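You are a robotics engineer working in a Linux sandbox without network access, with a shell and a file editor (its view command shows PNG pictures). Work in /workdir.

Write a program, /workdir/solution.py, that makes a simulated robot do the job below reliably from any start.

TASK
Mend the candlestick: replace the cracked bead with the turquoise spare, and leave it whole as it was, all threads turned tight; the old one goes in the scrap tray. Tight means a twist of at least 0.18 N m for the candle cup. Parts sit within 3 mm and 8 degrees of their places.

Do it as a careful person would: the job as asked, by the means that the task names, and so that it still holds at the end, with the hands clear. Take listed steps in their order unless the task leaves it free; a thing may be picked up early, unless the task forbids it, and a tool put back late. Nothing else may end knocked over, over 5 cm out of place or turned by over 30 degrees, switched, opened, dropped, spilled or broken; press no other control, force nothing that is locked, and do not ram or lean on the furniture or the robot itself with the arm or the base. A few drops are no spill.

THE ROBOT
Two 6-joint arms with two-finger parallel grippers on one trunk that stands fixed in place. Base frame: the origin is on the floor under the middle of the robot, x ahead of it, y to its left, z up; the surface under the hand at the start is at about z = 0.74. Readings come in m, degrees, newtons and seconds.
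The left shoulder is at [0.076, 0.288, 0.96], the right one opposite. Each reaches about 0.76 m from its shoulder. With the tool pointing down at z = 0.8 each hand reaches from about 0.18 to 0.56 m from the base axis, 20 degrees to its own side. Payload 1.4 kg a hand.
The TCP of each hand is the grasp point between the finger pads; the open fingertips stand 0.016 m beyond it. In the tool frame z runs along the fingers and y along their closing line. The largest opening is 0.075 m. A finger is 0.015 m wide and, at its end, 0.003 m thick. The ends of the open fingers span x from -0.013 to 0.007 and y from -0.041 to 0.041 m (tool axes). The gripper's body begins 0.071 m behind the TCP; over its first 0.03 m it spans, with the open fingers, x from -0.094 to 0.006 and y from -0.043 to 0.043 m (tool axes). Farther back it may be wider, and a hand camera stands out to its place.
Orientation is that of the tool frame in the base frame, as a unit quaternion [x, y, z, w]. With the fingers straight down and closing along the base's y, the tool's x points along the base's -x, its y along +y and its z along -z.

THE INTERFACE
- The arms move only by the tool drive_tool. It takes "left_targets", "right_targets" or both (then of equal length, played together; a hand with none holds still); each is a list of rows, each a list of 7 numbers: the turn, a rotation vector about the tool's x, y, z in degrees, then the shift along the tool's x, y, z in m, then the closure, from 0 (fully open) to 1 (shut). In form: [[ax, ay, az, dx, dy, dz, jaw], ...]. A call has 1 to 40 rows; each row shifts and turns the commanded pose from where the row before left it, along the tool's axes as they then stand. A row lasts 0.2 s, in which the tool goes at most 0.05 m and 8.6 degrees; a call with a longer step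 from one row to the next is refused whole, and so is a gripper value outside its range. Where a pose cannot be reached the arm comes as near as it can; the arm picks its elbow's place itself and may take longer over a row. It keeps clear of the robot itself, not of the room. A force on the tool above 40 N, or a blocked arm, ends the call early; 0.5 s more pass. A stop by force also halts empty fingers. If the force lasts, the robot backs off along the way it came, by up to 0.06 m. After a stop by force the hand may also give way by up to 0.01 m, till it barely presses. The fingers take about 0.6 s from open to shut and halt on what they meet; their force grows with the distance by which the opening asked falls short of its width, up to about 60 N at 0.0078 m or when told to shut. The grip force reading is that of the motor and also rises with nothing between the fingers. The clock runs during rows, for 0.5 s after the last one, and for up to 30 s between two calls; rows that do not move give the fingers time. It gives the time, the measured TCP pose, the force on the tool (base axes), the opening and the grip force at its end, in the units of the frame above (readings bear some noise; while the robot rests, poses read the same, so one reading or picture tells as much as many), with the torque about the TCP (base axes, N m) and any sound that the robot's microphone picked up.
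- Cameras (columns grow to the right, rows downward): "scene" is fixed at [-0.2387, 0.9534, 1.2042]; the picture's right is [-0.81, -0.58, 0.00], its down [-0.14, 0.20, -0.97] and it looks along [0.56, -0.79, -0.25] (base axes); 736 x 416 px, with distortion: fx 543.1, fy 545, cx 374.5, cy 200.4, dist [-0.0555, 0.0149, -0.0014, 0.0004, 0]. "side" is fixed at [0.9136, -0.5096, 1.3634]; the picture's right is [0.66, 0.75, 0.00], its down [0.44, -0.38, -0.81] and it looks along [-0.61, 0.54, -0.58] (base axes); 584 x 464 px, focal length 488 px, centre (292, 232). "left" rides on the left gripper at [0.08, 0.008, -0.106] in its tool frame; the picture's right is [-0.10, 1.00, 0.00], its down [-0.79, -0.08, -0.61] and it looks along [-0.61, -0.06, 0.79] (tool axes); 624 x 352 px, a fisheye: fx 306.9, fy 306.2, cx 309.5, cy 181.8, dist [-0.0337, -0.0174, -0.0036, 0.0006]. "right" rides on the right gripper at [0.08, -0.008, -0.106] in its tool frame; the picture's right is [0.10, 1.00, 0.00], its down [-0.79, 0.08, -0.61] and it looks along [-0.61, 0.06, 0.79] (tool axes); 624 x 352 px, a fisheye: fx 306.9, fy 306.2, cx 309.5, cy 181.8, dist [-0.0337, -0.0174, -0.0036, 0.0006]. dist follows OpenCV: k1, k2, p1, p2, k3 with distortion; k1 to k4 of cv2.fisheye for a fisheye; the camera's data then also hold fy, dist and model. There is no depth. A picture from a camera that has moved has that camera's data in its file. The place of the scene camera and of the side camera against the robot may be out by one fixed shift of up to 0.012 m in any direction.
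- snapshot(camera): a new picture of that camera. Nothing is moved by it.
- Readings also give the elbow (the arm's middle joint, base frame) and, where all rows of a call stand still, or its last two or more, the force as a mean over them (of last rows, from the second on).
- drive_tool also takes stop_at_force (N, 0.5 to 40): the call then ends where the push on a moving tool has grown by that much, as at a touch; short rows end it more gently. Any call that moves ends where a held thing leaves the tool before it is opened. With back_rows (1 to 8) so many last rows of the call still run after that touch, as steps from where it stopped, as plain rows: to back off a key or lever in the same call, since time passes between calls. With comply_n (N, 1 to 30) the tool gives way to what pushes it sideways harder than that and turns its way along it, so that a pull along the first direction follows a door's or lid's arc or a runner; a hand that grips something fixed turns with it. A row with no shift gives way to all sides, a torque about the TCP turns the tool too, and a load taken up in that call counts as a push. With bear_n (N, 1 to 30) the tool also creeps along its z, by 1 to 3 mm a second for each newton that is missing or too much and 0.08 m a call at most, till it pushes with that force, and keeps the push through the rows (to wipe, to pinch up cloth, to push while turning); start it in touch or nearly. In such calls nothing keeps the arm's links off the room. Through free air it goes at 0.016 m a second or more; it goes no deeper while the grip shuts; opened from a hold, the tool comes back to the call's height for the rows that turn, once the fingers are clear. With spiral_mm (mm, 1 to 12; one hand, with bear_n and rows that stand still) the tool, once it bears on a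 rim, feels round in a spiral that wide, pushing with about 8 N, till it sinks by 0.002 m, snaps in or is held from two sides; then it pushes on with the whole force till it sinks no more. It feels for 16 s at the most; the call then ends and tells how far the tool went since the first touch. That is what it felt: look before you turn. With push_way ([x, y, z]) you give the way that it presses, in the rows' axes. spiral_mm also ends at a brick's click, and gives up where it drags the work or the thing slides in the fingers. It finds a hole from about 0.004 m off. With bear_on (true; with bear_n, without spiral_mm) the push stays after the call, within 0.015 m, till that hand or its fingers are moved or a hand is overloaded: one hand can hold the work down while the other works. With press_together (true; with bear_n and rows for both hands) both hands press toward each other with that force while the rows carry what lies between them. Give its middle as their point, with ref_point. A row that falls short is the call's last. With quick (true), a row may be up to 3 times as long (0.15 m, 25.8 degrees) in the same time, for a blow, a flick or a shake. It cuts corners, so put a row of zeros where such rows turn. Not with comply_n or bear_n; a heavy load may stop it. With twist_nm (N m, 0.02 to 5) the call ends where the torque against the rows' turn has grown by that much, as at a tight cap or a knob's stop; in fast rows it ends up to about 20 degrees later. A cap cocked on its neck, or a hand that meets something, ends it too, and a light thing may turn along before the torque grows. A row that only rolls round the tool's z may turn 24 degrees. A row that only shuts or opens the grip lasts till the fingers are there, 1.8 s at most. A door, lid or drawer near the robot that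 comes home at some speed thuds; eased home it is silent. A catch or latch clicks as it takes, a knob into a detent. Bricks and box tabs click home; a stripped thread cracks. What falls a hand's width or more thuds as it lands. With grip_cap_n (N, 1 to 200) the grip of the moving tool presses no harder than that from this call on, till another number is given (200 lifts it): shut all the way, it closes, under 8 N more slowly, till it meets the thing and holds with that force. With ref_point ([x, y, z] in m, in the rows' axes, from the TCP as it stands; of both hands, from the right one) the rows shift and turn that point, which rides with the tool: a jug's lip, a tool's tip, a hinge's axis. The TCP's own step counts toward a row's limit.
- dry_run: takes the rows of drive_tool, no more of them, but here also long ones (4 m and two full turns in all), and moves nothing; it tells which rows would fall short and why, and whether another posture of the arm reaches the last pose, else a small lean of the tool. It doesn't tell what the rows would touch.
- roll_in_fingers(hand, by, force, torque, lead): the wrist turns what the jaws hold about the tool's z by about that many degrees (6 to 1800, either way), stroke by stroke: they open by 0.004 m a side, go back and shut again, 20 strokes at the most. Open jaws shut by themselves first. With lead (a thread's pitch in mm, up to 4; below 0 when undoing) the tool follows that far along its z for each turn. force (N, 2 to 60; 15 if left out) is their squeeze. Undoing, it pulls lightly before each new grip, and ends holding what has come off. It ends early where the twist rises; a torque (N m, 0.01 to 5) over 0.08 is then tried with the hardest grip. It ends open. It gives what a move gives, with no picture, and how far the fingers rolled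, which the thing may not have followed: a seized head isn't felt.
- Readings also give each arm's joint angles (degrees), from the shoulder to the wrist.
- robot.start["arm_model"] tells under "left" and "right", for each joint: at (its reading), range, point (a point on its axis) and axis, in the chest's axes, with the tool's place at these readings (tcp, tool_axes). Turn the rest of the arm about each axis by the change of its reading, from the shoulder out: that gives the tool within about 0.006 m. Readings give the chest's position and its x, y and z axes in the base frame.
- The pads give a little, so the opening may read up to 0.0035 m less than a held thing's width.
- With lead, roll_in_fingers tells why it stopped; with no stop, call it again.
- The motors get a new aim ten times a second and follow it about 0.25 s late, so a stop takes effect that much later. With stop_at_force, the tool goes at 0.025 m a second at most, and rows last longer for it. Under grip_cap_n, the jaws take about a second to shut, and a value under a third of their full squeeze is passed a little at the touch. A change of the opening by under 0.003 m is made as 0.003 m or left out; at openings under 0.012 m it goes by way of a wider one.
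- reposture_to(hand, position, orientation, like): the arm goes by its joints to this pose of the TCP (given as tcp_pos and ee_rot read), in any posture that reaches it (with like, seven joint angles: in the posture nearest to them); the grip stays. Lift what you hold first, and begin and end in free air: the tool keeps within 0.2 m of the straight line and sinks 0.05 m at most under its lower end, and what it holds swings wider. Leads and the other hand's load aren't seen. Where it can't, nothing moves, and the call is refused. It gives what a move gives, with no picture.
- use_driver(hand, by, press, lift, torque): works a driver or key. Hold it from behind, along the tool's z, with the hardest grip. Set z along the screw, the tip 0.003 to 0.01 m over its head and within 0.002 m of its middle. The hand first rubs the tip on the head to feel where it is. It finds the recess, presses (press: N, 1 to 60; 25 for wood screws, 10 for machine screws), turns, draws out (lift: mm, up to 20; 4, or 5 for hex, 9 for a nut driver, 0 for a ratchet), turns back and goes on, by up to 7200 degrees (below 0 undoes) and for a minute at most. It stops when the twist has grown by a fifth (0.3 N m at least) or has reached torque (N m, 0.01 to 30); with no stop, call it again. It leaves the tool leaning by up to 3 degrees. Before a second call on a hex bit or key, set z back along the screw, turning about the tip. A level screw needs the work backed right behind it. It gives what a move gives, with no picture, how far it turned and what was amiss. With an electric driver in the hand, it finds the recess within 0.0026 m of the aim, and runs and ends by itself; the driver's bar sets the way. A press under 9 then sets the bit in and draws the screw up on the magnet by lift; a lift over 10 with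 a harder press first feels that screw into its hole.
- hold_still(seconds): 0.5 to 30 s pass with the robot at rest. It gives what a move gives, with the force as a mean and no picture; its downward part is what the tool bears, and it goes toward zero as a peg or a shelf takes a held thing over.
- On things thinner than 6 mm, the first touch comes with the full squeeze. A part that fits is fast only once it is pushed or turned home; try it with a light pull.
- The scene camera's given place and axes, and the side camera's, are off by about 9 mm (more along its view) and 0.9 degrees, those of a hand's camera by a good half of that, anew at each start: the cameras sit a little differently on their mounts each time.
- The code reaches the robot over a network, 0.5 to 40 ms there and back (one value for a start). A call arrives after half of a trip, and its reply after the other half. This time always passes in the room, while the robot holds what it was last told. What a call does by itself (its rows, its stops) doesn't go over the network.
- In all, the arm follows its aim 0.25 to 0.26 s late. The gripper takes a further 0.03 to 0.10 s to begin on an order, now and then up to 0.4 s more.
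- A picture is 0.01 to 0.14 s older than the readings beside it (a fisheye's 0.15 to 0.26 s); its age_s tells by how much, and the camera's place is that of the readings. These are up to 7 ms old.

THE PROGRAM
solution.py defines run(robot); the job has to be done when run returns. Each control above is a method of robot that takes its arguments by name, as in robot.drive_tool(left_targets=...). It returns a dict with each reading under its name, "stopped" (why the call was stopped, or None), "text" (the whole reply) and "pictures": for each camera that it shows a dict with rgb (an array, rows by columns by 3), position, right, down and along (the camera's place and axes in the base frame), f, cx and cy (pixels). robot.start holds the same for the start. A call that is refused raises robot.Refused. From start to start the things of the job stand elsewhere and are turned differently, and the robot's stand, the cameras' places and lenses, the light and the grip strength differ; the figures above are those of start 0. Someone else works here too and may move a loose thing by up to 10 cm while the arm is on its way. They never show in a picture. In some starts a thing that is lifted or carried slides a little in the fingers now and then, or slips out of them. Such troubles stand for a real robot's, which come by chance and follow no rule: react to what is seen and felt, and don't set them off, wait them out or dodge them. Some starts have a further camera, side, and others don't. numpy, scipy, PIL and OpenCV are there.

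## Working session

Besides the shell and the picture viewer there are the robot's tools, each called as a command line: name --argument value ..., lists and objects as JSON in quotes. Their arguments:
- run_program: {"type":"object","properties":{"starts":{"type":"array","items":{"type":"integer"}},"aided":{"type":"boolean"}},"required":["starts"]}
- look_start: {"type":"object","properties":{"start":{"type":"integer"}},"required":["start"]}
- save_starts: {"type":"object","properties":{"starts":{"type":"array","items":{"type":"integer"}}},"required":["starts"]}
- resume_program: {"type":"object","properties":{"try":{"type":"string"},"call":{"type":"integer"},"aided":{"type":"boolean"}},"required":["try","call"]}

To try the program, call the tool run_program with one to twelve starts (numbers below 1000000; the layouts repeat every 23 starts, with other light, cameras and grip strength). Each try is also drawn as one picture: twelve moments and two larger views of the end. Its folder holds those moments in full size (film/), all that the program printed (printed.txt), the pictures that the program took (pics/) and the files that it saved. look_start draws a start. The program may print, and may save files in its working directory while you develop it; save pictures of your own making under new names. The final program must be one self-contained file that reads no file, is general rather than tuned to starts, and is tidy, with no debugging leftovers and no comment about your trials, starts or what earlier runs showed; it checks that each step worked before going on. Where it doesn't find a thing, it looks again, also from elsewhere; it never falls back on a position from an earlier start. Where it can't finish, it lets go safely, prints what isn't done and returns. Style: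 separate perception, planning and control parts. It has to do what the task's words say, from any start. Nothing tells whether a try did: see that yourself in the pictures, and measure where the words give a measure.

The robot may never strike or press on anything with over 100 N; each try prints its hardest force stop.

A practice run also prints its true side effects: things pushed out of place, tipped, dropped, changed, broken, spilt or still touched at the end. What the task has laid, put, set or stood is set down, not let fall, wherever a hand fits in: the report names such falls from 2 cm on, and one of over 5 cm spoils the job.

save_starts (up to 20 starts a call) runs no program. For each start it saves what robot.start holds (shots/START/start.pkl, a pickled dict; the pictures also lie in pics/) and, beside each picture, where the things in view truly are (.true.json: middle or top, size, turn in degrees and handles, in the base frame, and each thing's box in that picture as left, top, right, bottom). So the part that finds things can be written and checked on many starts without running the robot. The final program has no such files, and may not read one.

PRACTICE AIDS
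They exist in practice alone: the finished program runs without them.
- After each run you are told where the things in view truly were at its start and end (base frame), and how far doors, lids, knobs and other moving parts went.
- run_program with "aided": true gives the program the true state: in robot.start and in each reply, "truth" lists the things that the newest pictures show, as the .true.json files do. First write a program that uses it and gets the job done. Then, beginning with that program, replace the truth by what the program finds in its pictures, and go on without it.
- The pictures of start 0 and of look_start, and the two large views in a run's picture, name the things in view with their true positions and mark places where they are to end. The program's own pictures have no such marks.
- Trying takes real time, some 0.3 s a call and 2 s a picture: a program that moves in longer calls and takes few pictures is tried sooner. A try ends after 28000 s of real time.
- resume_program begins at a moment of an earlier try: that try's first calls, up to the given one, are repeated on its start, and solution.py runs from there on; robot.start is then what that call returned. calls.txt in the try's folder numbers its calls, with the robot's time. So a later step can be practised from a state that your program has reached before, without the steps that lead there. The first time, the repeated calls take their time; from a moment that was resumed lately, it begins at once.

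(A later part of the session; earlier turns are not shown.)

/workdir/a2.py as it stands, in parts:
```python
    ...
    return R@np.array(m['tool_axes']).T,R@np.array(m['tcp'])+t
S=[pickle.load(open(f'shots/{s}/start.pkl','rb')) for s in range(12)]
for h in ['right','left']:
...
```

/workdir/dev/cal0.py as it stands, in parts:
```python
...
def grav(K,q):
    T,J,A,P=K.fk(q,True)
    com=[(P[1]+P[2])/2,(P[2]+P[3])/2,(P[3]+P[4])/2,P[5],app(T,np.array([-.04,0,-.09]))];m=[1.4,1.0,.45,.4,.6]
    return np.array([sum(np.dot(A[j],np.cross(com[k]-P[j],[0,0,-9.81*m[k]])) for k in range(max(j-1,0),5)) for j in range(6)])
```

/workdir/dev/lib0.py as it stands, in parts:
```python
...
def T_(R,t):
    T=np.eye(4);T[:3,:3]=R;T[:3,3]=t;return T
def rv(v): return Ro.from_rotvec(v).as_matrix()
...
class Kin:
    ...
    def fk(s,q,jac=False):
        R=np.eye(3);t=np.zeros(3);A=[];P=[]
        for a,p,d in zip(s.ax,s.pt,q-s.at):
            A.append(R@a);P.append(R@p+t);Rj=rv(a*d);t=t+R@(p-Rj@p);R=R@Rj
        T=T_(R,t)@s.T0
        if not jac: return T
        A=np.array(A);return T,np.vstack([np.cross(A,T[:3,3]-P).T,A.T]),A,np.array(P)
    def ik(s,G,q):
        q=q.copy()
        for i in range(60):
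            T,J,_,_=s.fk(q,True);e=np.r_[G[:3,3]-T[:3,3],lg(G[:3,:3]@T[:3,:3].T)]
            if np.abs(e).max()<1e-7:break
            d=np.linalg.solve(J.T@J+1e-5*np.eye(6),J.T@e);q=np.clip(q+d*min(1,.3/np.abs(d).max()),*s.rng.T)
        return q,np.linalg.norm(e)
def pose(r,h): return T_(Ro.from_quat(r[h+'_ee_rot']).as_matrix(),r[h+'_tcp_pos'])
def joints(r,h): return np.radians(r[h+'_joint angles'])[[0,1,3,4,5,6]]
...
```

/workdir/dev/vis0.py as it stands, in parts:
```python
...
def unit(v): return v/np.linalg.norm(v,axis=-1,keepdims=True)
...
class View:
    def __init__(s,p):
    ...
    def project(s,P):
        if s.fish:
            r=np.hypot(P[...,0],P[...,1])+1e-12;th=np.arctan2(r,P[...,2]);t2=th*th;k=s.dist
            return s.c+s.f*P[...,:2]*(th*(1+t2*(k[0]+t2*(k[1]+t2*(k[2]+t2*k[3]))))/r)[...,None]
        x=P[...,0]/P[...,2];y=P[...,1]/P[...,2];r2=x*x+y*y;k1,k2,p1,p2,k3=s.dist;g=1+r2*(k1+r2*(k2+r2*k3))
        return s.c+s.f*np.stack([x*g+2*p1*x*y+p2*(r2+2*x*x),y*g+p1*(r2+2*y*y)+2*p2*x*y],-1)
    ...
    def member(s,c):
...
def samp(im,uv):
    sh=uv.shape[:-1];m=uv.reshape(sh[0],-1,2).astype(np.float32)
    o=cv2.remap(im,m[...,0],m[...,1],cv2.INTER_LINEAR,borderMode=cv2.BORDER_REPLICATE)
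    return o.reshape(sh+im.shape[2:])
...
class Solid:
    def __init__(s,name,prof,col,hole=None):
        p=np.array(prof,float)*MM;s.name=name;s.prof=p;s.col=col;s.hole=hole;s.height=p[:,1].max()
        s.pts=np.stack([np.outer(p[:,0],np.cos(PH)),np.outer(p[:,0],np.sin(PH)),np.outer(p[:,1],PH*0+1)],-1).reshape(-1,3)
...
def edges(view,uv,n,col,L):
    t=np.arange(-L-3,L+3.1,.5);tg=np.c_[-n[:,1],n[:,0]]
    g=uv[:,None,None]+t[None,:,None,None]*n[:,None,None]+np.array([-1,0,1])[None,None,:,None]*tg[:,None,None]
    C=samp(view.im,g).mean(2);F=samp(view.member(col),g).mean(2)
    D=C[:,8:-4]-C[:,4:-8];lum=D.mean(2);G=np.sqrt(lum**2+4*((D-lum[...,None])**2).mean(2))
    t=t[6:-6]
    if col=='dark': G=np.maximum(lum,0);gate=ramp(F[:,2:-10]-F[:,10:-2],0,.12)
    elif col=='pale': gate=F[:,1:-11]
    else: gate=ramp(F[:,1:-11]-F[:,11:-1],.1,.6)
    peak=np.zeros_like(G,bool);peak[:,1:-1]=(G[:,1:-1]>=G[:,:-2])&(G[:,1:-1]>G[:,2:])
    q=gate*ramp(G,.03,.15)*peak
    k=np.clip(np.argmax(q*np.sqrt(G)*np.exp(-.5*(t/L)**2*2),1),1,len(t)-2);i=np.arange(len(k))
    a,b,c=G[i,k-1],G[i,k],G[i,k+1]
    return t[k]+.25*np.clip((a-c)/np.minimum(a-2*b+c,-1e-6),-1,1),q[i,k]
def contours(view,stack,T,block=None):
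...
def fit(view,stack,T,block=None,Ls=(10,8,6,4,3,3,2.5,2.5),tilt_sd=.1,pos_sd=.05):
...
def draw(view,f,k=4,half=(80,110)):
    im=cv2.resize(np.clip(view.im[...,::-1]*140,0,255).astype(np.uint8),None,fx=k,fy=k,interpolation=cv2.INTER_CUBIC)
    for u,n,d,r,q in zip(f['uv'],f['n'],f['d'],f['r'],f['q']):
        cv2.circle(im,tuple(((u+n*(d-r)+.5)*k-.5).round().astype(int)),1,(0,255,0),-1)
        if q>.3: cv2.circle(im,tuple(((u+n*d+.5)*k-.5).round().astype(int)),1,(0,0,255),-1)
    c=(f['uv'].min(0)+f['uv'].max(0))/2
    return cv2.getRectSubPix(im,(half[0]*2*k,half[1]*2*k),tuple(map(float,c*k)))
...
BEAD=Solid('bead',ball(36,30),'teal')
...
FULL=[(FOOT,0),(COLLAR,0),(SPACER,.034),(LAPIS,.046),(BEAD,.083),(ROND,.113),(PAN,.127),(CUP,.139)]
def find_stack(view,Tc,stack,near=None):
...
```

View /workdir/pics/z.png

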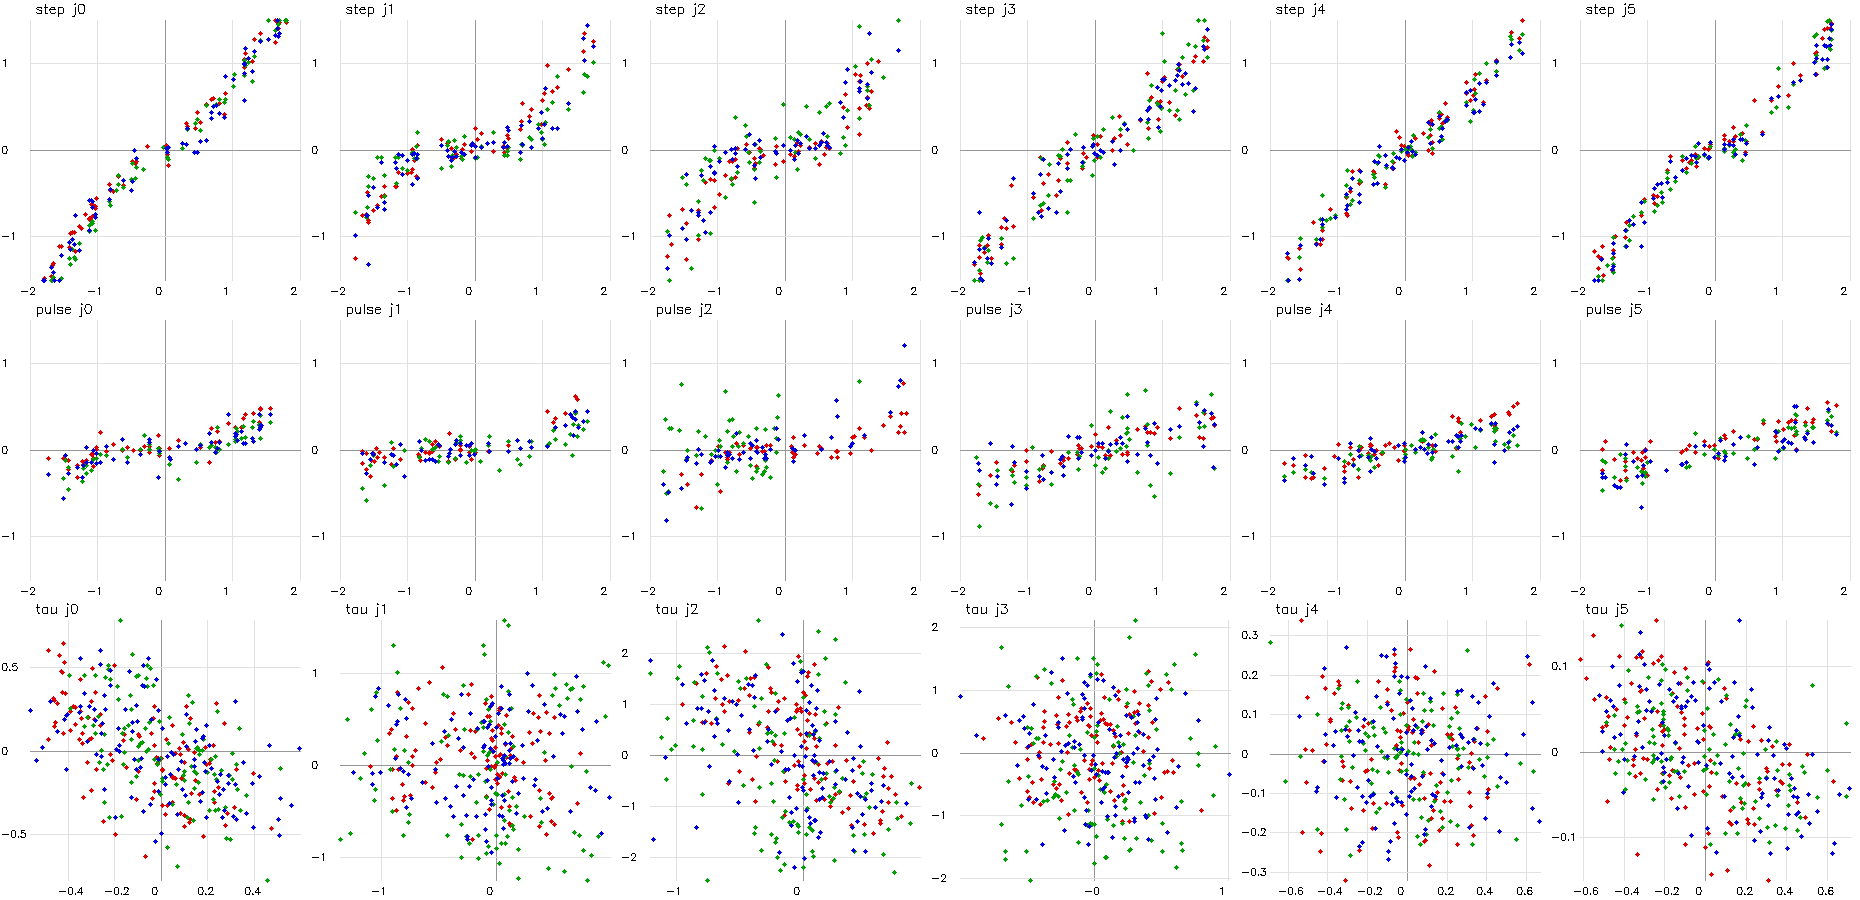

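```bash
cd /workdir; cat > a6.py <<'E'
import sys,pickle
for f in('lib0','vis0','cal0','plot'): exec(open(f'dev/{f}.py').read())
np.set_printoptions(precision=2,suppress=True,linewidth=200)
s=int(sys.argv[1]);h='right'
D=pickle.load(open(f'runs/004_start{s}/log.pkl','rb'));L=D['log'][5:];K=Kin(D['start'],h);obs=[]
for l in L:
    v=View(l['p']['pictures'][h]);M=pose(l['r'],h);tr={t['name']:t for t in l['p']['truth'] if 'centre' in t}
    obs.append(dict(v=v,M=M,l=l,tag=l['tag'],mount=np.linalg.inv(M)@v.pose,B=np.r_[tr['candlestick foot']['centre'][:2],.74] if 'candlestick foot' in tr else None,S=np.r_[tr['turquoise spare']['centre'][:2],.744] if 'turquoise spare' in tr else None))
C0=T_(Ro.from_matrix(np.array([o['mount'][:3,:3] for o in obs])).mean().as_matrix(),np.mean([o['mount'][:3,3] for o in obs],0))
for o in obs:
    o['q']=K.ik(o['v'].pose@np.linalg.inv(C0),joints(o['l']['r'],h))[0];o['g']=grav(K,o['q'])
def cam(x,o): return K.fk(o['q']+x[:6])@C0@T_(rv(x[6:9]),x[9:12])
def res1(C,f):
    Ti=np.linalg.inv(f['T'])@np.linalg.inv(C)@T_(np.eye(3),f['at'])
    return np.r_[app(Ti,f['piv'])-f['piv'],-Ti[1,2],Ti[0,2]]
x=np.zeros(12)
for rnd in range(4):
    for o in obs:
        o['F']=[];Ci=np.linalg.inv(cam(x,o))
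        for key,stack in(('B',FULL),('S',[(BEAD,0)])):
            if o[key] is None or (rnd==0 and key=='S'): continue
            T=Ci@T_(np.eye(3),o[key])
            f=find_stack(o['v'],o['v'].pose,FULL) if rnd==0 else fit(o['v'],stack,T,tilt_sd=.1 if key=='B' else .002)
            if f is None or f['score']<.5 or len(f['q'])<16 or np.linalg.norm(f['T'][:3,3]-T[:3,3])>(.06 if rnd==0 else .025): continue
            f['at']=o[key];f['key']=key;f['W']=np.linalg.cholesky(np.linalg.inv(np.linalg.inv(f['H']+np.eye(5)*1e-3)*4+np.diag([.0007**2]*3+[(.002 if key=='B' else 9)**2]*2))).T;o['F'].append(f)
    sd=np.r_[[.05]*6,[.01]*3,[.004]*3]
    x=least_squares(lambda x:np.r_[np.concatenate([f['W']@res1(cam(x,o),f) for o in obs for f in o['F']]),x/sd],x,loss='soft_l1',x_scale=sd).x
print('off',np.degrees(x[:6]),'mount',np.degrees(x[6:9]),x[9:12]*1e3)
for o in obs:
    t=''
    for f in o['F']:
        r=res1(cam(x,o),f);Rw=(cam(x,o)@f['T'])[:3,:3];t+=f" {f['key']} {f['score']:.2f} {(Rw@r[:3]*1e3).round(1)}"+(str(np.degrees(Rw@np.r_[r[3:],0])[:2]) if f['key']=='B' else '')
    if len(sys.argv)>2: print(o['tag'],t,np.degrees(o['q']).round().astype(int))
for o in obs: o['v']=None;o['l']={k:v for k,v in o['l'].items() if k!='p'}
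pickle.dump(dict(obs=obs,C0=C0,start={'arm_model':D['start']['arm_model']}),open(f'dev/obs{s}.pkl','wb'))
E
python3 a6.py 44 v; python3 a6.py 10; python3 a6.py 8
```

```text
off [ 0.22 -1.88  1.31 -1.33 -0.11 -0.43] mount [-0.79 -0.03 -0.11] [ 1.29 -4.38 -0.57]
0,8,0.95  B 0.66 [ 0.7 -0.6 -2.1][-0.11  0.27] S 1.00 [-4.3  3.8  7.2] [18 21 86 65 90  0]
0,18,0.95  B 0.78 [-0.6 -1.2  0.7][ 0.1  -0.28] S 1.00 [-2.9  1.   4.2] [ 18   6 105  51  90   0]
0,5,0.98  B 0.74 [-0.3 -0.5  0.9][ 0.15 -0.28] S 1.00 [-5.6  5.2 10.4] [18 15 87 73 90  0]
40,8,0.95  B 0.66 [ 0.2 -0.8 -1.5][-0.31  0.11] [ 20  20  86  67  85 -37]
40,18,0.95  B 0.76 [-1.2  0.1  0.6][ 0.08 -0.2 ] [ 17   8 102  57  79 -39]
40,5,0.98  B 0.69 [ 0.3  0.6 -1.2][-0.32  0.12] [ 21  14  89  73  87 -37]
80,8,0.95  B 0.65 [-1.1  0.1 -2.2][-0.58  0.06] [ 21  19  87  71  83 -76]
80,18,0.95  B 0.68 [-1.  -0.5  0.6][-0.04 -0.16] [ 17  12  98  68  73 -81]
80,5,0.98  B 0.63 [-0.8  1.1 -1.1][-0.3  -0.02] [ 23  12  92  75  85 -75]
100,8,0.95  B 0.60 [-1.7  1.5 -2. ][-0.51 -0.14] [ 21  18  89  74  83 -96]
100,18,0.95  B 0.63 [-0.2 -0.4  0.7][ 0.06 -0.09] [  17   15   94   75   73 -101]
100,5,0.98  B 0.59 [-1.4  1.4 -1.7][-0.22  0.13] [ 23  10  94  77  85 -95]
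-40,8,0.95  B 0.68 [-0.6  0.8 -0.5][-0.04 -0.15] S 1.00 [-4.8 10.2  8.7] [16 20 86 67 95 37]
-40,18,0.95  B 0.72 [-1.  -0.5  0.7][-0.01 -0.3 ] S 1.00 [-7.6  8.9  9.8] [ 19   8 102  57 101  39]
-40,5,0.98  B 0.76 [-0.5  0.2  1. ][-0.05 -0.37] S 1.00 [-3.7  6.8  7.8] [15 14 89 73 93 37]
-80,8,0.95  B 0.63 [-0.7  0.5  0.6][-0.31 -0.14] S 1.00 [-4.3 14.5 12. ] [15 19 88 71 97 76]
-80,18,0.95  B 0.73 [-0.9 -0.3  0.4][-0.14 -0.24] S 1.00 [-5.8 12.1  9.5] [ 19  12  97  68 107  81]
-80,5,0.98  B 0.68 [0.1 0.2 0.9][-0.09 -0.26] S 1.00 [-2.9 10.   9.5] [13 12 93 75 96 76]
0,15,0.99  B 0.79 [-1.2 -1.4  2.5][ 0.04 -0.42] S 1.00 [-9.1  3.5 13. ] [ 18  -2 104  64  90   1]
0,25,0.97  B 0.78 [-2.4 -1.2  3.6][ 0.17 -0.65] S 1.00 [-14.8   3.9  15.8] [ 18 -20 124  52  90   0]
0,10,0.95  B 0.79 [-1.  -0.6  2.2][ 0.18 -0.73] S 1.00 [-12.4   5.   14.6] [ 18  -7 118  59  90   0]
0,20,0.9  B 0.79 [-1.1  0.4  1.5][ 0.09 -0.72] S 0.95 [-3.8  2.2  4.8] [ 18  -9 131  38  90   0]
0,5,0.88  B 0.68 [-0.3  0.7 -0.1][ 0.23 -0.63] S 0.91 [-2.5  3.2  3.4] [ 18   6 121  48  90   0]
0,30,0.85  B 0.72 [-1.2 -1.   1.9][ 0.11 -1.07] S 0.93 [-5.4  1.2  4.8] [ 18 -11 148  13  90   0]
0,10,0.81  B 0.63 [-0.4  0.4 -0.4][ 0.31 -1.27] S 0.96 [-3.6  3.2  2.5] [ 18  10 134  25  90   0]
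0,20,0.95  B 0.77 [-2.   0.3  2.6][ 0.15 -0.64] S 0.94 [-4.8  2.9  6.8] [ 18 -11 123  49  90   0]
-14,15,0.97  B 0.79 [-1.1 -0.6  2.4][ 0.72 -0.24] S 1.00 [-6.6  3.6 10.5] [  5   2 104  58  90   0]
16,15,0.95  B 0.78 [-0.7 -2.5  2.6][ 0.64 -0.57] S 1.00 [-9.1 -0.4 12.6] [  5  -7 117  57  83 -27]
16,10,0.85  B 0.72 [-0.9 -1.3  1.3][ 0.99 -0.77] S 0.92 [-2.4  0.5  2.7] [  7   3 130  37  85 -27]
36,20,0.82  B 0.52 [-1.5  0.2  1. ][ 1.01 -0.37] S 0.90 [-3.9  0.7  3.7] [  3   3 140  24  75 -49]
6,5,0.82  B 0.63 [ 0.4 -1.4 -0.1][ 0.81 -0.98] S 0.92 [-2.3  0.2  1.3] [  7  12 130  33  88 -17]
-28,10,0.85  B 0.73 [ 0.6 -0.9 -0. ][ 1.2  -0.04] S 1.00 [-6.  -0.4  5.4] [-14  17 115  38  89  -5]
12,10,0.84  B 0.60 [ 0.6 -1.3 -1.8][1.22 0.41] S 0.91 [-5.6 -5.1  4.6] [-12  22 110  40  84 -42]
22,25,0.82  S 0.82 [-3.3 -1.3  0.6] [-18  19 121  26  70 -55]
-8,15,0.9  B 0.82 [ 0.1 -3.1  0. ][1.54 0.13] S 0.90 [-4.7 -3.5  5.7] [-13  19 100  47  84 -23]
12,20,0.97  B 0.82 [-0.9 -2.6  1.8][ 1.39 -0.05] S 1.00 [-5.2 -3.3  8.4] [-16   5 101  60  76 -45]
off [-0.53  1.59 -0.87  1.8  -0.27 -1.06] mount [-0.64  0.05  0.17] [-4.63  1.41 -4.  ]
off [ 0.94 -2.23  1.63 -1.72  0.78  1.73] mount [-0.84 -0.39 -0.25] [ 0.97 -2.99  5.68]
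```

```bash
cd /workdir; python3 - <<'E'
s=open('dev/vis0.py').read()
s=s.replace("        s._m={}\n","        s._m={};s.lin=cv2.GaussianBlur((im/s.grey.astype(np.float32))**GAMMA,(0,0),.6)\n").replace("MM=1e-3","MM=1e-3;GAMMA=2.2")
s=s.replace("""    a,b,c=G[i,k-1],G[i,k],G[i,k+1]
    return t[k]+.25*np.clip((a-c)/np.minimum(a-2*b+c,-1e-6),-1,1),q[i,k]""","""    C=samp(view.lin,g).mean(2);D=C[:,8:-4]-C[:,4:-8];dr=D[i,k];dr=dr+CH*(dr-dr.mean(1)[:,None])
    G=np.einsum('nkc,nc->nk',D,dr);w=np.abs(np.arange(len(t))[None]-k[:,None])<=2
    k2=np.clip(np.argmax(np.where(w,G,-9),1),1,len(t)-2)
    a,b,c=G[i,k2-1],G[i,k2],G[i,k2+1]
    return t[k2]+.25*np.clip((a-c)/np.minimum(a-2*b+c,-1e-9),-1,1),q[i,k]""").replace("GAMMA=2.2","GAMMA=2.2;CH=3")
open('dev/vis0.py','w').write(s)
E
cat > a7.py <<'E'
import sys,pickle
for f in('lib0','vis0','cal0','plot'): exec(open(f'dev/{f}.py').read())
np.set_printoptions(precision=2,suppress=True,linewidth=200)
for GAMMA,CH in((1,3),(2.2,3),(2.2,0),(2.2,50)):
  for s in (44,10,8):
    L=pickle.load(open(f'runs/004_start{s}/log.pkl','rb'))['log'][5:];O=pickle.load(open(f'dev/obs{s}.pkl','rb'))['obs'];R={};dz=[]
    for l,o in zip(L,O):
        v=View(l['p']['pictures']['right'])
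        for f0 in o['F']:
            f=fit(v,FULL if f0['key']=='B' else [(BEAD,0)],f0['T'],Ls=(3,2.5,2.5),tilt_sd=.1 if f0['key']=='B' else .002)
            if f0['key']=='S': dz.append((np.linalg.norm(f0['T'][:3,3])-np.linalg.norm(f['T'][:3,3]))*1e3);R.setdefault('S',[]).append(f['r'][f['q']>.5]);continue
            for nm in set(f['names']): R.setdefault(nm,[]).append(f['r'][(f['names']==nm)&(f['q']>.5)])
    print(GAMMA,CH,s,'S closer by %.1f'%np.mean(dz),' '.join(f"{k} {np.median(np.concatenate(R[k])):.2f}/{np.diff(np.percentile(np.concatenate(R[k]),[16,84]))[0]/2:.2f}" for k in ['foot','collar','lapis','bead','pan','cup','cup_hole','S']))
E
python3 a7.py
```

```text
1 3 44 S closer by -0.1 foot -0.08/0.32 collar 0.49/0.36 lapis -0.40/0.42 bead -0.05/0.50 pan 0.01/0.63 cup 0.06/0.44 cup_hole 0.16/0.45 S 0.00/0.31
1 3 10 S closer by -0.0 foot -0.10/0.34 collar 0.38/0.32 lapis -0.39/0.38 bead -0.04/0.46 pan 0.02/0.69 cup 0.05/0.45 cup_hole 0.14/0.43 S -0.01/0.27
1 3 8 S closer by -0.1 foot -0.07/0.32 collar 0.36/0.30 lapis -0.39/0.41 bead -0.12/0.58 pan 0.03/0.66 cup 0.09/0.42 cup_hole 0.06/0.35 S -0.00/0.33
2.2 3 44 S closer by 4.8 foot -0.08/0.31 collar 0.84/0.48 lapis -0.29/0.46 bead -0.01/0.45 pan 0.01/0.58 cup 0.09/0.49 cup_hole 0.31/0.64 S 0.01/0.29
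2.2 3 10 S closer by 3.8 foot -0.08/0.33 collar 0.60/0.58 lapis -0.26/0.38 bead 0.01/0.45 pan 0.00/0.57 cup 0.08/0.51 cup_hole 0.34/0.68 S -0.00/0.23
2.2 3 8 S closer by 7.1 foot -0.08/0.32 collar 0.71/0.56 lapis -0.28/0.45 bead -0.02/0.46 pan -0.03/0.61 cup 0.08/0.47 cup_hole 0.23/0.53 S -0.00/0.29
2.2 0 44 S closer by 4.5 foot -0.07/0.30 collar 0.79/0.48 lapis -0.35/0.53 bead 0.01/0.48 pan 0.00/0.56 cup 0.05/0.52 cup_hole 0.36/0.62 S 0.00/0.33
2.2 0 10 S closer by 3.4 foot -0.09/0.33 collar 0.56/0.59 lapis -0.35/0.45 bead 0.01/0.48 pan -0.01/0.56 cup 0.05/0.50 cup_hole 0.35/0.64 S -0.00/0.27
2.2 0 8 S closer by 6.4 foot -0.06/0.32 collar 0.64/0.57 lapis -0.31/0.46 bead -0.04/0.51 pan -0.01/0.56 cup 0.06/0.51 cup_hole 0.23/0.55 S 0.00/0.36
2.2 50 44 S closer by 10.3 foot -0.11/0.31 collar 0.93/0.49 lapis -0.17/0.61 bead -0.05/0.48 pan 0.03/0.66 cup 0.16/0.51 cup_hole 0.22/0.68 S -0.00/0.21
2.2 50 10 S closer by 7.1 foot -0.14/0.36 collar 0.70/0.59 lapis -0.11/0.51 bead 0.06/0.44 pan 0.01/0.67 cup 0.15/0.56 cup_hole 0.29/0.67 S 0.00/0.22
2.2 50 8 S closer by 11.6 foot -0.14/0.35 collar 0.80/0.56 lapis -0.15/0.56 bead 0.04/0.45 pan -0.02/0.70 cup 0.14/0.48 cup_hole 0.15/0.53 S 0.00/0.23
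```

```bash
cd /workdir; cat > a8.py <<'E'
import sys,pickle
for f in('lib0','vis0','cal0','plot'): exec(open(f'dev/{f}.py').read())
np.set_printoptions(precision=2,suppress=True,linewidth=200)
GAMMA,CH=2.2,float(sys.argv[1])
COLLAR.__init__('collar',[(22,22),(20,27),(12,34)],'brass')
out={}
for s in (44,10,8):
    D=pickle.load(open(f'runs/004_start{s}/log.pkl','rb'));L=D['log'][5:];P=pickle.load(open(f'dev/obs{s}.pkl','rb'));O=P['obs'];E=[]
    for l,o in zip(L,O):
        v=View(l['p']['pictures']['right']);e=dict(q=o['q'],g=o['g'],tag=o['tag'],F=[],qc=l['qc'])
        for f0 in o['F']:
            f=fit(v,FULL if f0['key']=='B' else [(BEAD,0)],f0['T'],Ls=(3,2.5,2.5),tilt_sd=.1 if f0['key']=='B' else .002)
            k=(f['q']>.5)&(np.abs(f['r'])<1.5)&(f['names']!='rond')&(f['names']!='spacer')
            e['F'].append(dict(key=f0['key'],at=f0['at'],X=f['X'][k],m=(f['uv']+f['n']*f['d'][:,None])[k],n=f['n'][k],names=f['names'][k]))
        E.append(e)
    v.im=v.lin=v.raw=None;v._m={}
    out[s]=dict(E=E,C0=P['C0'],start=P['start'],lens=v.__dict__)
pickle.dump(out,open('dev/edges.pkl','wb'))
E
cat > a9.py <<'E'
import sys,pickle
for f in('lib0','vis0','cal0','plot'): exec(open(f'dev/{f}.py').read())
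np.set_printoptions(precision=2,suppress=True,linewidth=200)
D=pickle.load(open('dev/edges.pkl','rb'))
PN=['foot','collar','lapis','bead','pan','cup','cup_hole']
G=dict(off=[.05]*6,mr=[.01]*3,mt=[.005]*3,B=[.0004]*3,S=[.0004]*3,shape=[.0005]*14,lrot=[.01]*21,lpos=[.002]*21,flex=[.003]*3+[.02]*3,gain=[.02]*6,lens=[3,3,3,3,.01],play=[.003]*6,sin=[.02]*12)
def run(s,use,show=False):
    d=D[s];K=Kin(d['start'],'right');E=[e for e in d['E'] if e['F'] and np.allclose(e['F'][0]['at'],d['E'][0]['F'][0]['at']) ];v=View.__new__(View);v.__dict__=dict(d['lens'])
    for i,e in enumerate(d['E']): e['dir']=np.sign(e['qc']-d['E'][i-1]['qc'])
    keys=['off','mr','mt','B','S','shape']+use;sd=np.concatenate([G[k] for k in keys]);qm=np.mean([e['q'] for e in E],0)
    def un(x):
        p={k:np.zeros(len(G[k])) for k in G};i=0
        for k in keys: p[k]=x[i:i+len(G[k])];i+=len(G[k])
        return p
    def res(x,per=False):
        p=un(x);out=[];v.f=d['lens']['f']+p['lens'][:2];v.c=d['lens']['c']+p['lens'][2:4];v.dist=d['lens']['dist']+[p['lens'][4],0,0,0]
        Er=[T_(R,K.pt[min(j,5)]-R@K.pt[min(j,5)]+p['lpos'][3*j:3*j+3]) for j,R in enumerate(rv(p['lrot'].reshape(7,3)))];Cm=K.T0@d['C0']@T_(rv(p['mr']),p['mt'])
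        for e in E:
            q=e['q']+p['off']+p['flex']*e['g']+p['gain']*(e['q']-qm)+p['play']*e['dir']+p['sin'][:6]*np.sin(e['q'])+p['sin'][6:]*np.cos(e['q']);T=np.eye(4)
            for j,R in enumerate(rv(K.ax*(q-K.at)[:,None])): T=T@Er[j]@T_(R,K.pt[j]-R@K.pt[j])
            Ci=np.linalg.inv(T@Cm)
            for f in e['F']:
                if 'ix' not in f: f['ix']=np.array([PN.index(n) for n in f['names']]);f['rad']=np.c_[unit(f['X'][:,:2]),f['X'][:,0]*0]
                X=f['X']+f['at']+p[f['key']]+f['rad']*p['shape'][f['ix']][:,None]+np.outer(p['shape'][7+f['ix']],[0,0,1])
                out.append(np.sum((v.project(app(Ci,X))-f['m'])*f['n'],1))
        return out if per else np.concatenate(out)
    x=np.zeros(len(sd))
    for it in range(6):
        r=res(x);J=np.stack([(res(x+np.eye(len(x))[k]*sd*1e-3)-r)/1e-3 for k in range(len(x))],1) if it in(0,1,3) else J
        w=(1/(1+(r/1.)**2) if it>1 else r*0+1)*.1
        x=x-sd*np.linalg.solve(J.T@(J*w[:,None])+np.eye(len(x)),J.T@(w*r)+x/sd)
    r=res(x);p=un(x);print(s,use,'rms %.3f'%r.std(),'prior %.0f'%np.sum((x/sd)**2))
    if show:
        for k in keys: print('    ',k,p[k]*(57.3 if k in('off','mr','lrot','flex','play','sin') else 1 if k=='lens' else 1e3))
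if __name__=='__main__':
  for s in (44,10):
    for use in ([],['lrot'],['lrot','lpos'],['flex'],['gain'],['lens'],['play'],['sin'],['lrot','lpos','flex','gain','lens','play','sin']): run(s,use,len(use)>2)
E
python3 a8.py 50; time python3 a9.py
```

```text
44 [] rms 0.878 prior 38
44 ['lrot'] rms 0.797 prior 38
44 ['lrot', 'lpos'] rms 0.721 prior 18
44 ['flex'] rms 0.774 prior 16
44 ['gain'] rms 0.788 prior 14
44 ['lens'] rms 0.868 prior 35
44 ['play'] rms 0.727 prior 47
44 ['sin'] rms 0.774 prior 15
44 ['lrot', 'lpos', 'flex', 'gain', 'lens', 'play', 'sin'] rms 0.516 prior 19
     off [ 0.92 -0.42  0.8  -1.99 -0.03 -0.56]
     mr [-0.22  0.11  0.02]
     mt [ 1.26  0.34 -1.52]
     B [ 0.1  -0.11  0.05]
     S [-0.03  0.13 -0.02]
     shape [-0.37  0.01 -0.13 -0.15 -0.28  0.21  0.13 -1.05 -0.08  0.68  0.4   0.57 -0.29 -0.18]
     lrot [ 0.05 -0.62  0.04  0.55  0.05  0.02 -0.13  0.02 -0.08  0.25 -0.05 -0.05  0.01 -0.11  0.45 -0.07  0.19  0.02  0.    0.    0.  ]
     lpos [-1.68 -0.64 -0.69 -0.79  0.58 -0.68 -0.21  0.64 -0.21 -0.52  0.6  -0.41 -0.27  0.63 -0.19 -0.29  0.85  0.23  0.    0.    0.  ]
     flex [ 0.    0.01  0.01  0.37 -0.25 -0.  ]
     gain [ 2.43  4.82  3.57  0.13 -0.28 -2.72]
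     lens [ 0.98  0.25  0.44 -1.09 -0.  ]
     play [-0.12 -0.02 -0.01 -0.03 -0.07 -0.02]
     sin [ 0.03  0.34  0.03  0.23  0.31  0.19 -1.19 -0.04  0.13 -0.09  0.05 -0.13]
10 [] rms 1.574 prior 56
10 ['lrot'] rms 1.226 prior 63
10 ['lrot', 'lpos'] rms 0.831 prior 58
10 ['flex'] rms 1.200 prior 47
10 ['gain'] rms 1.105 prior 39
10 ['lens'] rms 1.548 prior 62
10 ['play'] rms 1.290 prior 55
10 ['sin'] rms 1.035 prior 37
10 ['lrot', 'lpos', 'flex', 'gain', 'lens', 'play', 'sin'] rms 0.568 prior 34
     off [-0.78  0.38  0.25  2.15 -2.64 -0.6 ]
     mr [-0.24 -0.03  0.06]
     mt [-3.26 -1.48 -0.98]
     B [ 0.   -0.31  0.13]
     S [-0.2   0.38 -0.09]
     shape [-0.05 -0.06  0.1   0.03 -0.06  0.4   0.23 -1.13  0.01  0.53  0.21  0.63 -0.22  0.03]
     lrot [-0.62 -0.63 -0.03 -0.28 -0.1  -0.04 -0.03 -0.    0.04 -0.5  -0.12 -0.07  0.08  0.08  0.11  0.26 -0.43  0.03  0.    0.    0.  ]
     lpos [ 5.02 -1.66 -0.99  2.76  1.49 -1.07  0.03  0.31  2.21  1.74  1.06  0.63 -0.28  0.17 -0.35 -0.48  0.62 -0.03  0.    0.    0.  ]
     flex [ 0.   -0.    0.07  0.26 -0.05 -0.01]
     gain [-7.97  6.85 -4.31 -7.3   3.64 -1.05]
     lens [ 0.32  1.23  1.04 -0.64 -0.  ]
     play [-0.09 -0.06 -0.02 -0.05 -0.1  -0.03]
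     sin [-0.49 -0.37 -0.11  0.51  0.82 -0.25  0.29  0.01 -0.   -0.03 -0.26 -0.03]
real	0m11.367s
user	0m17.335s
sys	0m0.108s
```

```bash
cd /workdir; cat > a10.py <<'E'
exec(open('a9.py').read().split("if __name__")[0])
G['B']=[.02]*3;G['S']=[.02]*3;G['sin']=[.03]*12;G['gain']=[.03]*6;G['flex']=[.005]*3+[.04]*3
for s in (44,10):
    for use in (['play'],['play','lrot'],['play','lpos'],['play','flex'],['play','gain'],['play','sin'],['play','flex','lrot'],['play','flex','lrot','lpos'],['play','flex','lrot','lpos','gain']): run(s,use,use in(['play','flex','lrot','lpos'],['play','lrot']))
E
python3 a10.py | grep -v shape
```

```text
44 ['play'] rms 0.635 prior 19
44 ['play', 'lrot'] rms 0.543 prior 22
     off [ 0.04  0.67 -0.03 -1.41  0.27 -0.68]
     mr [-0.43  0.05 -0.04]
     mt [ 1.26  0.81 -2.11]
     B [ 6.79 -0.57  2.53]
     S [ 6.21 -1.29  2.11]
     play [-0.13 -0.01 -0.01 -0.03 -0.06 -0.03]
     lrot [ 0.   -0.96  0.    0.81  0.13 -0.13  0.17  0.02 -0.01  0.36 -0.01 -0.26 -0.01  0.01  0.39 -0.51 -0.16  0.03  0.    0.    0.  ]
44 ['play', 'lpos'] rms 0.598 prior 17
44 ['play', 'flex'] rms 0.620 prior 14
44 ['play', 'gain'] rms 0.615 prior 14
44 ['play', 'sin'] rms 0.594 prior 16
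44 ['play', 'flex', 'lrot'] rms 0.539 prior 18
44 ['play', 'flex', 'lrot', 'lpos'] rms 0.527 prior 17
     off [-0.26 -0.37  0.54 -1.49  0.3  -0.59]
     mr [-0.42  0.05 -0.03]
     mt [ 1.21  1.03 -1.93]
     B [4.75 0.45 3.94]
     S [4.24 0.35 3.71]
     play [-0.12 -0.01 -0.01 -0.03 -0.07 -0.03]
     flex [ 0.    0.07  0.    0.04 -0.38 -0.01]
     lrot [ 0.12 -0.88 -0.01  0.58  0.05 -0.03 -0.07  0.01 -0.04  0.25 -0.03 -0.1  -0.01 -0.03  0.49 -0.07 -0.02  0.02  0.    0.    0.  ]
     lpos [-0.09 -0.01 -0.08  0.76  0.66 -0.08 -0.16  0.55  0.12 -0.22  0.54 -0.26  0.17  0.58  0.04  0.11  1.12  0.35  0.    0.    0.  ]
44 ['play', 'flex', 'lrot', 'lpos', 'gain'] rms 0.525 prior 17
10 ['play'] rms 0.856 prior 17
10 ['play', 'lrot'] rms 0.628 prior 22
     off [-0.48  0.56  0.5   2.73 -2.1  -0.4 ]
     mr [-0.55 -0.19 -0.03]
     mt [-3.69 -1.81 -0.95]
     B [-11.29  -1.91   2.18]
     S [-12.48  -0.75   1.87]
     play [-0.11 -0.06 -0.03 -0.07 -0.09 -0.06]
     lrot [-0.52 -1.14 -0.02 -0.23 -0.08 -0.06  0.1   0.07 -0.04 -0.47 -0.09 -0.09 -0.01  0.23  0.06 -0.07 -0.59  0.02  0.    0.    0.  ]
10 ['play', 'lpos'] rms 0.693 prior 26
10 ['play', 'flex'] rms 0.724 prior 18
10 ['play', 'gain'] rms 0.730 prior 17
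10 ['play', 'sin'] rms 0.701 prior 20
10 ['play', 'flex', 'lrot'] rms 0.573 prior 19
10 ['play', 'flex', 'lrot', 'lpos'] rms 0.565 prior 18
     off [-0.78 -0.47  0.53  2.73 -1.62 -0.42]
     mr [-0.44 -0.2  -0.05]
     mt [-3.45 -0.75 -1.  ]
     B [-13.95  -2.93   5.1 ]
     S [-15.37  -0.52   5.03]
     play [-0.09 -0.05 -0.02 -0.05 -0.09 -0.15]
     flex [ 0.    0.06  0.02  0.13 -1.13 -0.05]
     lrot [-0.17 -0.66 -0.03 -0.5  -0.24 -0.04  0.08  0.06  0.02 -0.42 -0.06 -0.11  0.03  0.08  0.07  0.15 -0.35  0.02  0.    0.    0.  ]
     lpos [ 0.29  0.03 -0.1  -1.27 -0.15 -0.1  -0.21  0.32  0.68 -0.55  0.17  0.16 -0.74  0.09  0.31 -1.09  0.91  0.04  0.    0.    0.  ]
10 ['play', 'flex', 'lrot', 'lpos', 'gain'] rms 0.561 prior 18
```

```bash
cd /workdir
python3 - <<'E'
import pickle,cv2,numpy as np
L=pickle.load(open('runs/004_start10/log.pkl','rb'))['log']
print([l['r']['right_grip_width'] for l in L[:5]])
g=lambda i:(255*(L[i]['p']['pictures']['right']['rgb'][...,::-1]/255.)**.55).astype(np.uint8)
cv2.imwrite('pics/z.png',np.vstack([cv2.resize(g(i)[115:,110:530],None,fx=3,fy=3,interpolation=cv2.INTER_CUBIC) for i in (0,3)]))
E
```

```text
[0.0749, 0.0559, 0.038, 0.019, 0.0]
```

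View /workdir/pics/z.png

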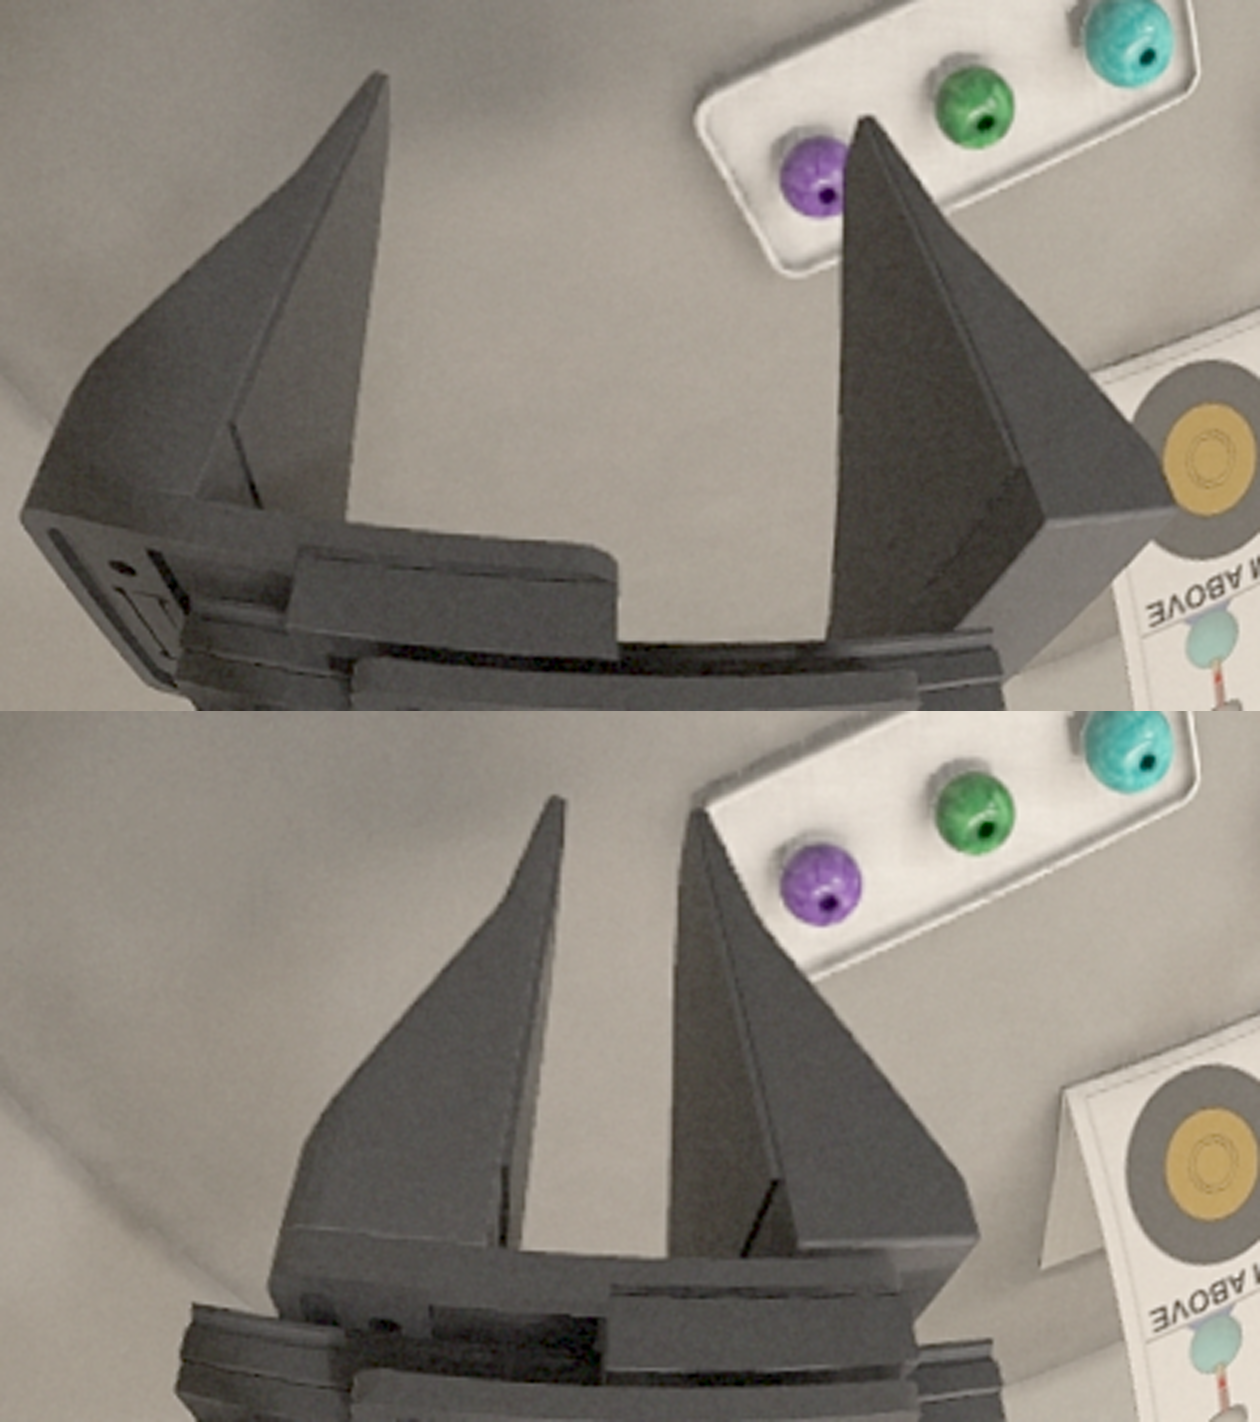

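```bash
cd /workdir; cat > a11.py <<'E'
import sys,pickle
for f in('lib0','vis0','cal0','plot'): exec(open(f'dev/{f}.py').read())
np.set_printoptions(precision=2,suppress=True,linewidth=200)
CH=0
sets=[]
for s in (8,10,44):
    L=pickle.load(open(f'runs/004_start{s}/log.pkl','rb'))['log'][:4]
    sets.append([(View(l['p']['pictures']['right']),l['r']['right_grip_width'],pose(l['r'],'right')) for l in L])
for s in range(40):
    st=pickle.load(open(f'shots/{s}/start.pkl','rb'))
    for h in('left','right'): sets.append([(View(st['pictures'][h]),st[h+'_grip_width'],pose(st,h))])
for S in sets:
    for v,_,_ in S: v.member('dark');v.raw=None
M0=[np.linalg.inv(S[0][2])@S[0][0].pose for S in sets]
v=sets[1][0][0];C=M0[1]
def tri(a,b):
    def f(p): return np.r_[v.project(app(np.linalg.inv(C),np.array([[p[0],-p[1],p[2]],[p[0],p[1],p[2]]]))).ravel()-np.r_[a,b]]
    return least_squares(f,[0,.04,0]).x*1e3
print([tri(a,b) for a,b in(((236.3,138.7),(398.3,153.7)),((206.3,174.7),(424.7,186.3)),((139.7,236.3),(491.3,263)),((117,285.7),(501.3,284.7)))])
# chain for +y finger, outer base -> tip -> inner base
V=np.array([[6,31,-52],[6,9,-14],[5,3,16],[3,0,16],[-5,0,11],[-14,0,-1],[-45,0,-40]],float)*MM
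def pts(V,w):
    out=[]
    for sg in(1,-1):
        for i in range(len(V)-1):
            n=max(2,int(np.linalg.norm(V0[i+1]-V0[i])/.002));t=((np.arange(n)+.5)/n)[:,None]
            if i==0 or i==len(V)-2: t=t[2:] if i==0 else t[:-4]
            P=(V[i]*(1-t)+V[i+1]*t+[0,w/2,0])*[1,sg,1];out.append((P,np.tile((V[i+1]-V[i])*[1,sg,1]*sg,(len(P),1))))
    return np.vstack([o[0] for o in out]),np.vstack([o[1] for o in out])
V0=V.copy();X=np.zeros((len(sets),6));sd=np.r_[[.008]*3,[.004]*3]
def ci(k,x): return np.linalg.inv(T_(rv(x[:3])@M0[k][:3,:3],M0[k][:3,3]+x[3:]))
for it,Lw in enumerate((20,20,16,12,12,8,8,6,4,3,3,3,3)):
    A=np.zeros((V.size,V.size));b=np.zeros(V.size);keep=[];rs=[];out=[]
    for k,S in enumerate(sets):
        Js=[];Jv=[];ds=[];qs=[]
        for v,w,_ in S:
            P,Dr=pts(V,w);Ci=ci(k,X[k]);uv=v.project(app(Ci,P));tg=unit(v.project(app(Ci,P+Dr*.01))-uv);n=np.c_[-tg[:,1],tg[:,0]]
            d,q=edges(v,uv,n,'dark',Lw);ds.append(d);qs.append(q)
            Js.append(np.stack([np.sum((v.project(app(ci(k,X[k]+np.eye(6)[j]*1e-5),P))-uv)*n,1)/1e-5 for j in range(6)],1))
            Jv.append(np.stack([np.sum((v.project(app(Ci,pts(V+np.eye(V.size)[j].reshape(V.shape)*1e-5,w)[0]))-uv)*n,1)/1e-5 for j in range(V.size)],1))
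            if k in(1,4,9) and w>.05 or k==0 and w<.03: out.append(draw(v,dict(uv=uv,n=n,d=d,r=d,q=q),3,(200,80)))
        J=np.vstack(Js);Jv=np.vstack(Jv);d=np.concatenate(ds);q=np.concatenate(qs);x=np.zeros(6)
        for _ in range(6):
            r=d-J@x;wt=q/(1+(r/max(.5,Lw/4))**2)**1.5*(1 if len(S)>1 else .3);H=J.T@(J*wt[:,None])+np.diag(sd**-2);g=J.T@(wt*d)-X[k]/sd**2;x=np.linalg.solve(H,g)
        B=J.T@(Jv*wt[:,None]);A+=Jv.T@(Jv*wt[:,None])-B.T@np.linalg.solve(H,B);b+=Jv.T@(wt*d)-B.T@x;keep.append((H,g,B));rs.append(r[q>.5])
    pv=np.ones(V.shape)/.004**2;pv[3:,1]=1/.00005**2;pv=pv.ravel()
    dv=np.linalg.solve(A+np.diag(pv),b-pv*(V-V0).ravel());V=V+dv.reshape(V.shape)
    for k,(H,g,B) in enumerate(keep): X[k]+=np.linalg.solve(H,g-B@dv)
print(V*1e3);print('mad',np.median(np.abs(np.concatenate(rs))),'mean',X.mean(0)*[57,57,57,1e3,1e3,1e3],'sd',X.std(0)*[57,57,57,1e3,1e3,1e3]);print(X[:9]*[57,57,57,1e3,1e3,1e3]);print([np.sqrt(np.diag(np.linalg.inv(keep[k][0])))*[57,57,57,1e3,1e3,1e3] for k in(1,5)])
cv2.imwrite('pics/z.png',np.vstack(out[:3]))
E
python3 a11.py
```

```text
[array([ 30.45,  26.11, -25.37]), array([ 27.03,  32.41, -39.08]), array([ 34.08,  37.77, -72.42]), array([ 29.19,  41.89, -79.51])]
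[[  7.71  24.31 -54.59]
 [  7.53   7.54 -13.64]
 [  7.39   2.72  14.1 ]
 [  6.65  -0.    13.99]
 [ -3.84  -0.03  13.89]
 [-16.45   0.09   0.62]
 [-42.85   0.14 -39.92]]
mad 0.13089879832990942 mean [-0.04 -0.   -0.01 -0.12  0.55  0.02] sd [0.24 0.17 0.16 3.88 2.94 4.93]
[[ 0.38 -0.3   0.33 -3.39  2.72  4.57]
 [ 0.15 -0.24  0.08  0.83 -3.31 -0.71]
 [ 0.05 -0.14 -0.33  0.71  0.78 -1.08]
 [-0.07  0.13  0.19 -2.06 -2.41 -1.84]
 [ 0.04 -0.26 -0.03  0.34  0.12 -2.98]
 [ 0.52 -0.23 -0.07 -2.01 -7.2  -3.59]
 [-0.07 -0.06  0.04  0.27 -1.29 -0.75]
 [ 0.01  0.18  0.17  4.56 -1.55 -0.47]
 [-0.57  0.    0.21  4.19 -1.49 -2.1 ]]
[array([0.07, 0.11, 0.11, 0.19, 0.27, 0.22]), array([0.26, 0.28, 0.34, 0.48, 1.03, 0.6 ])]
```

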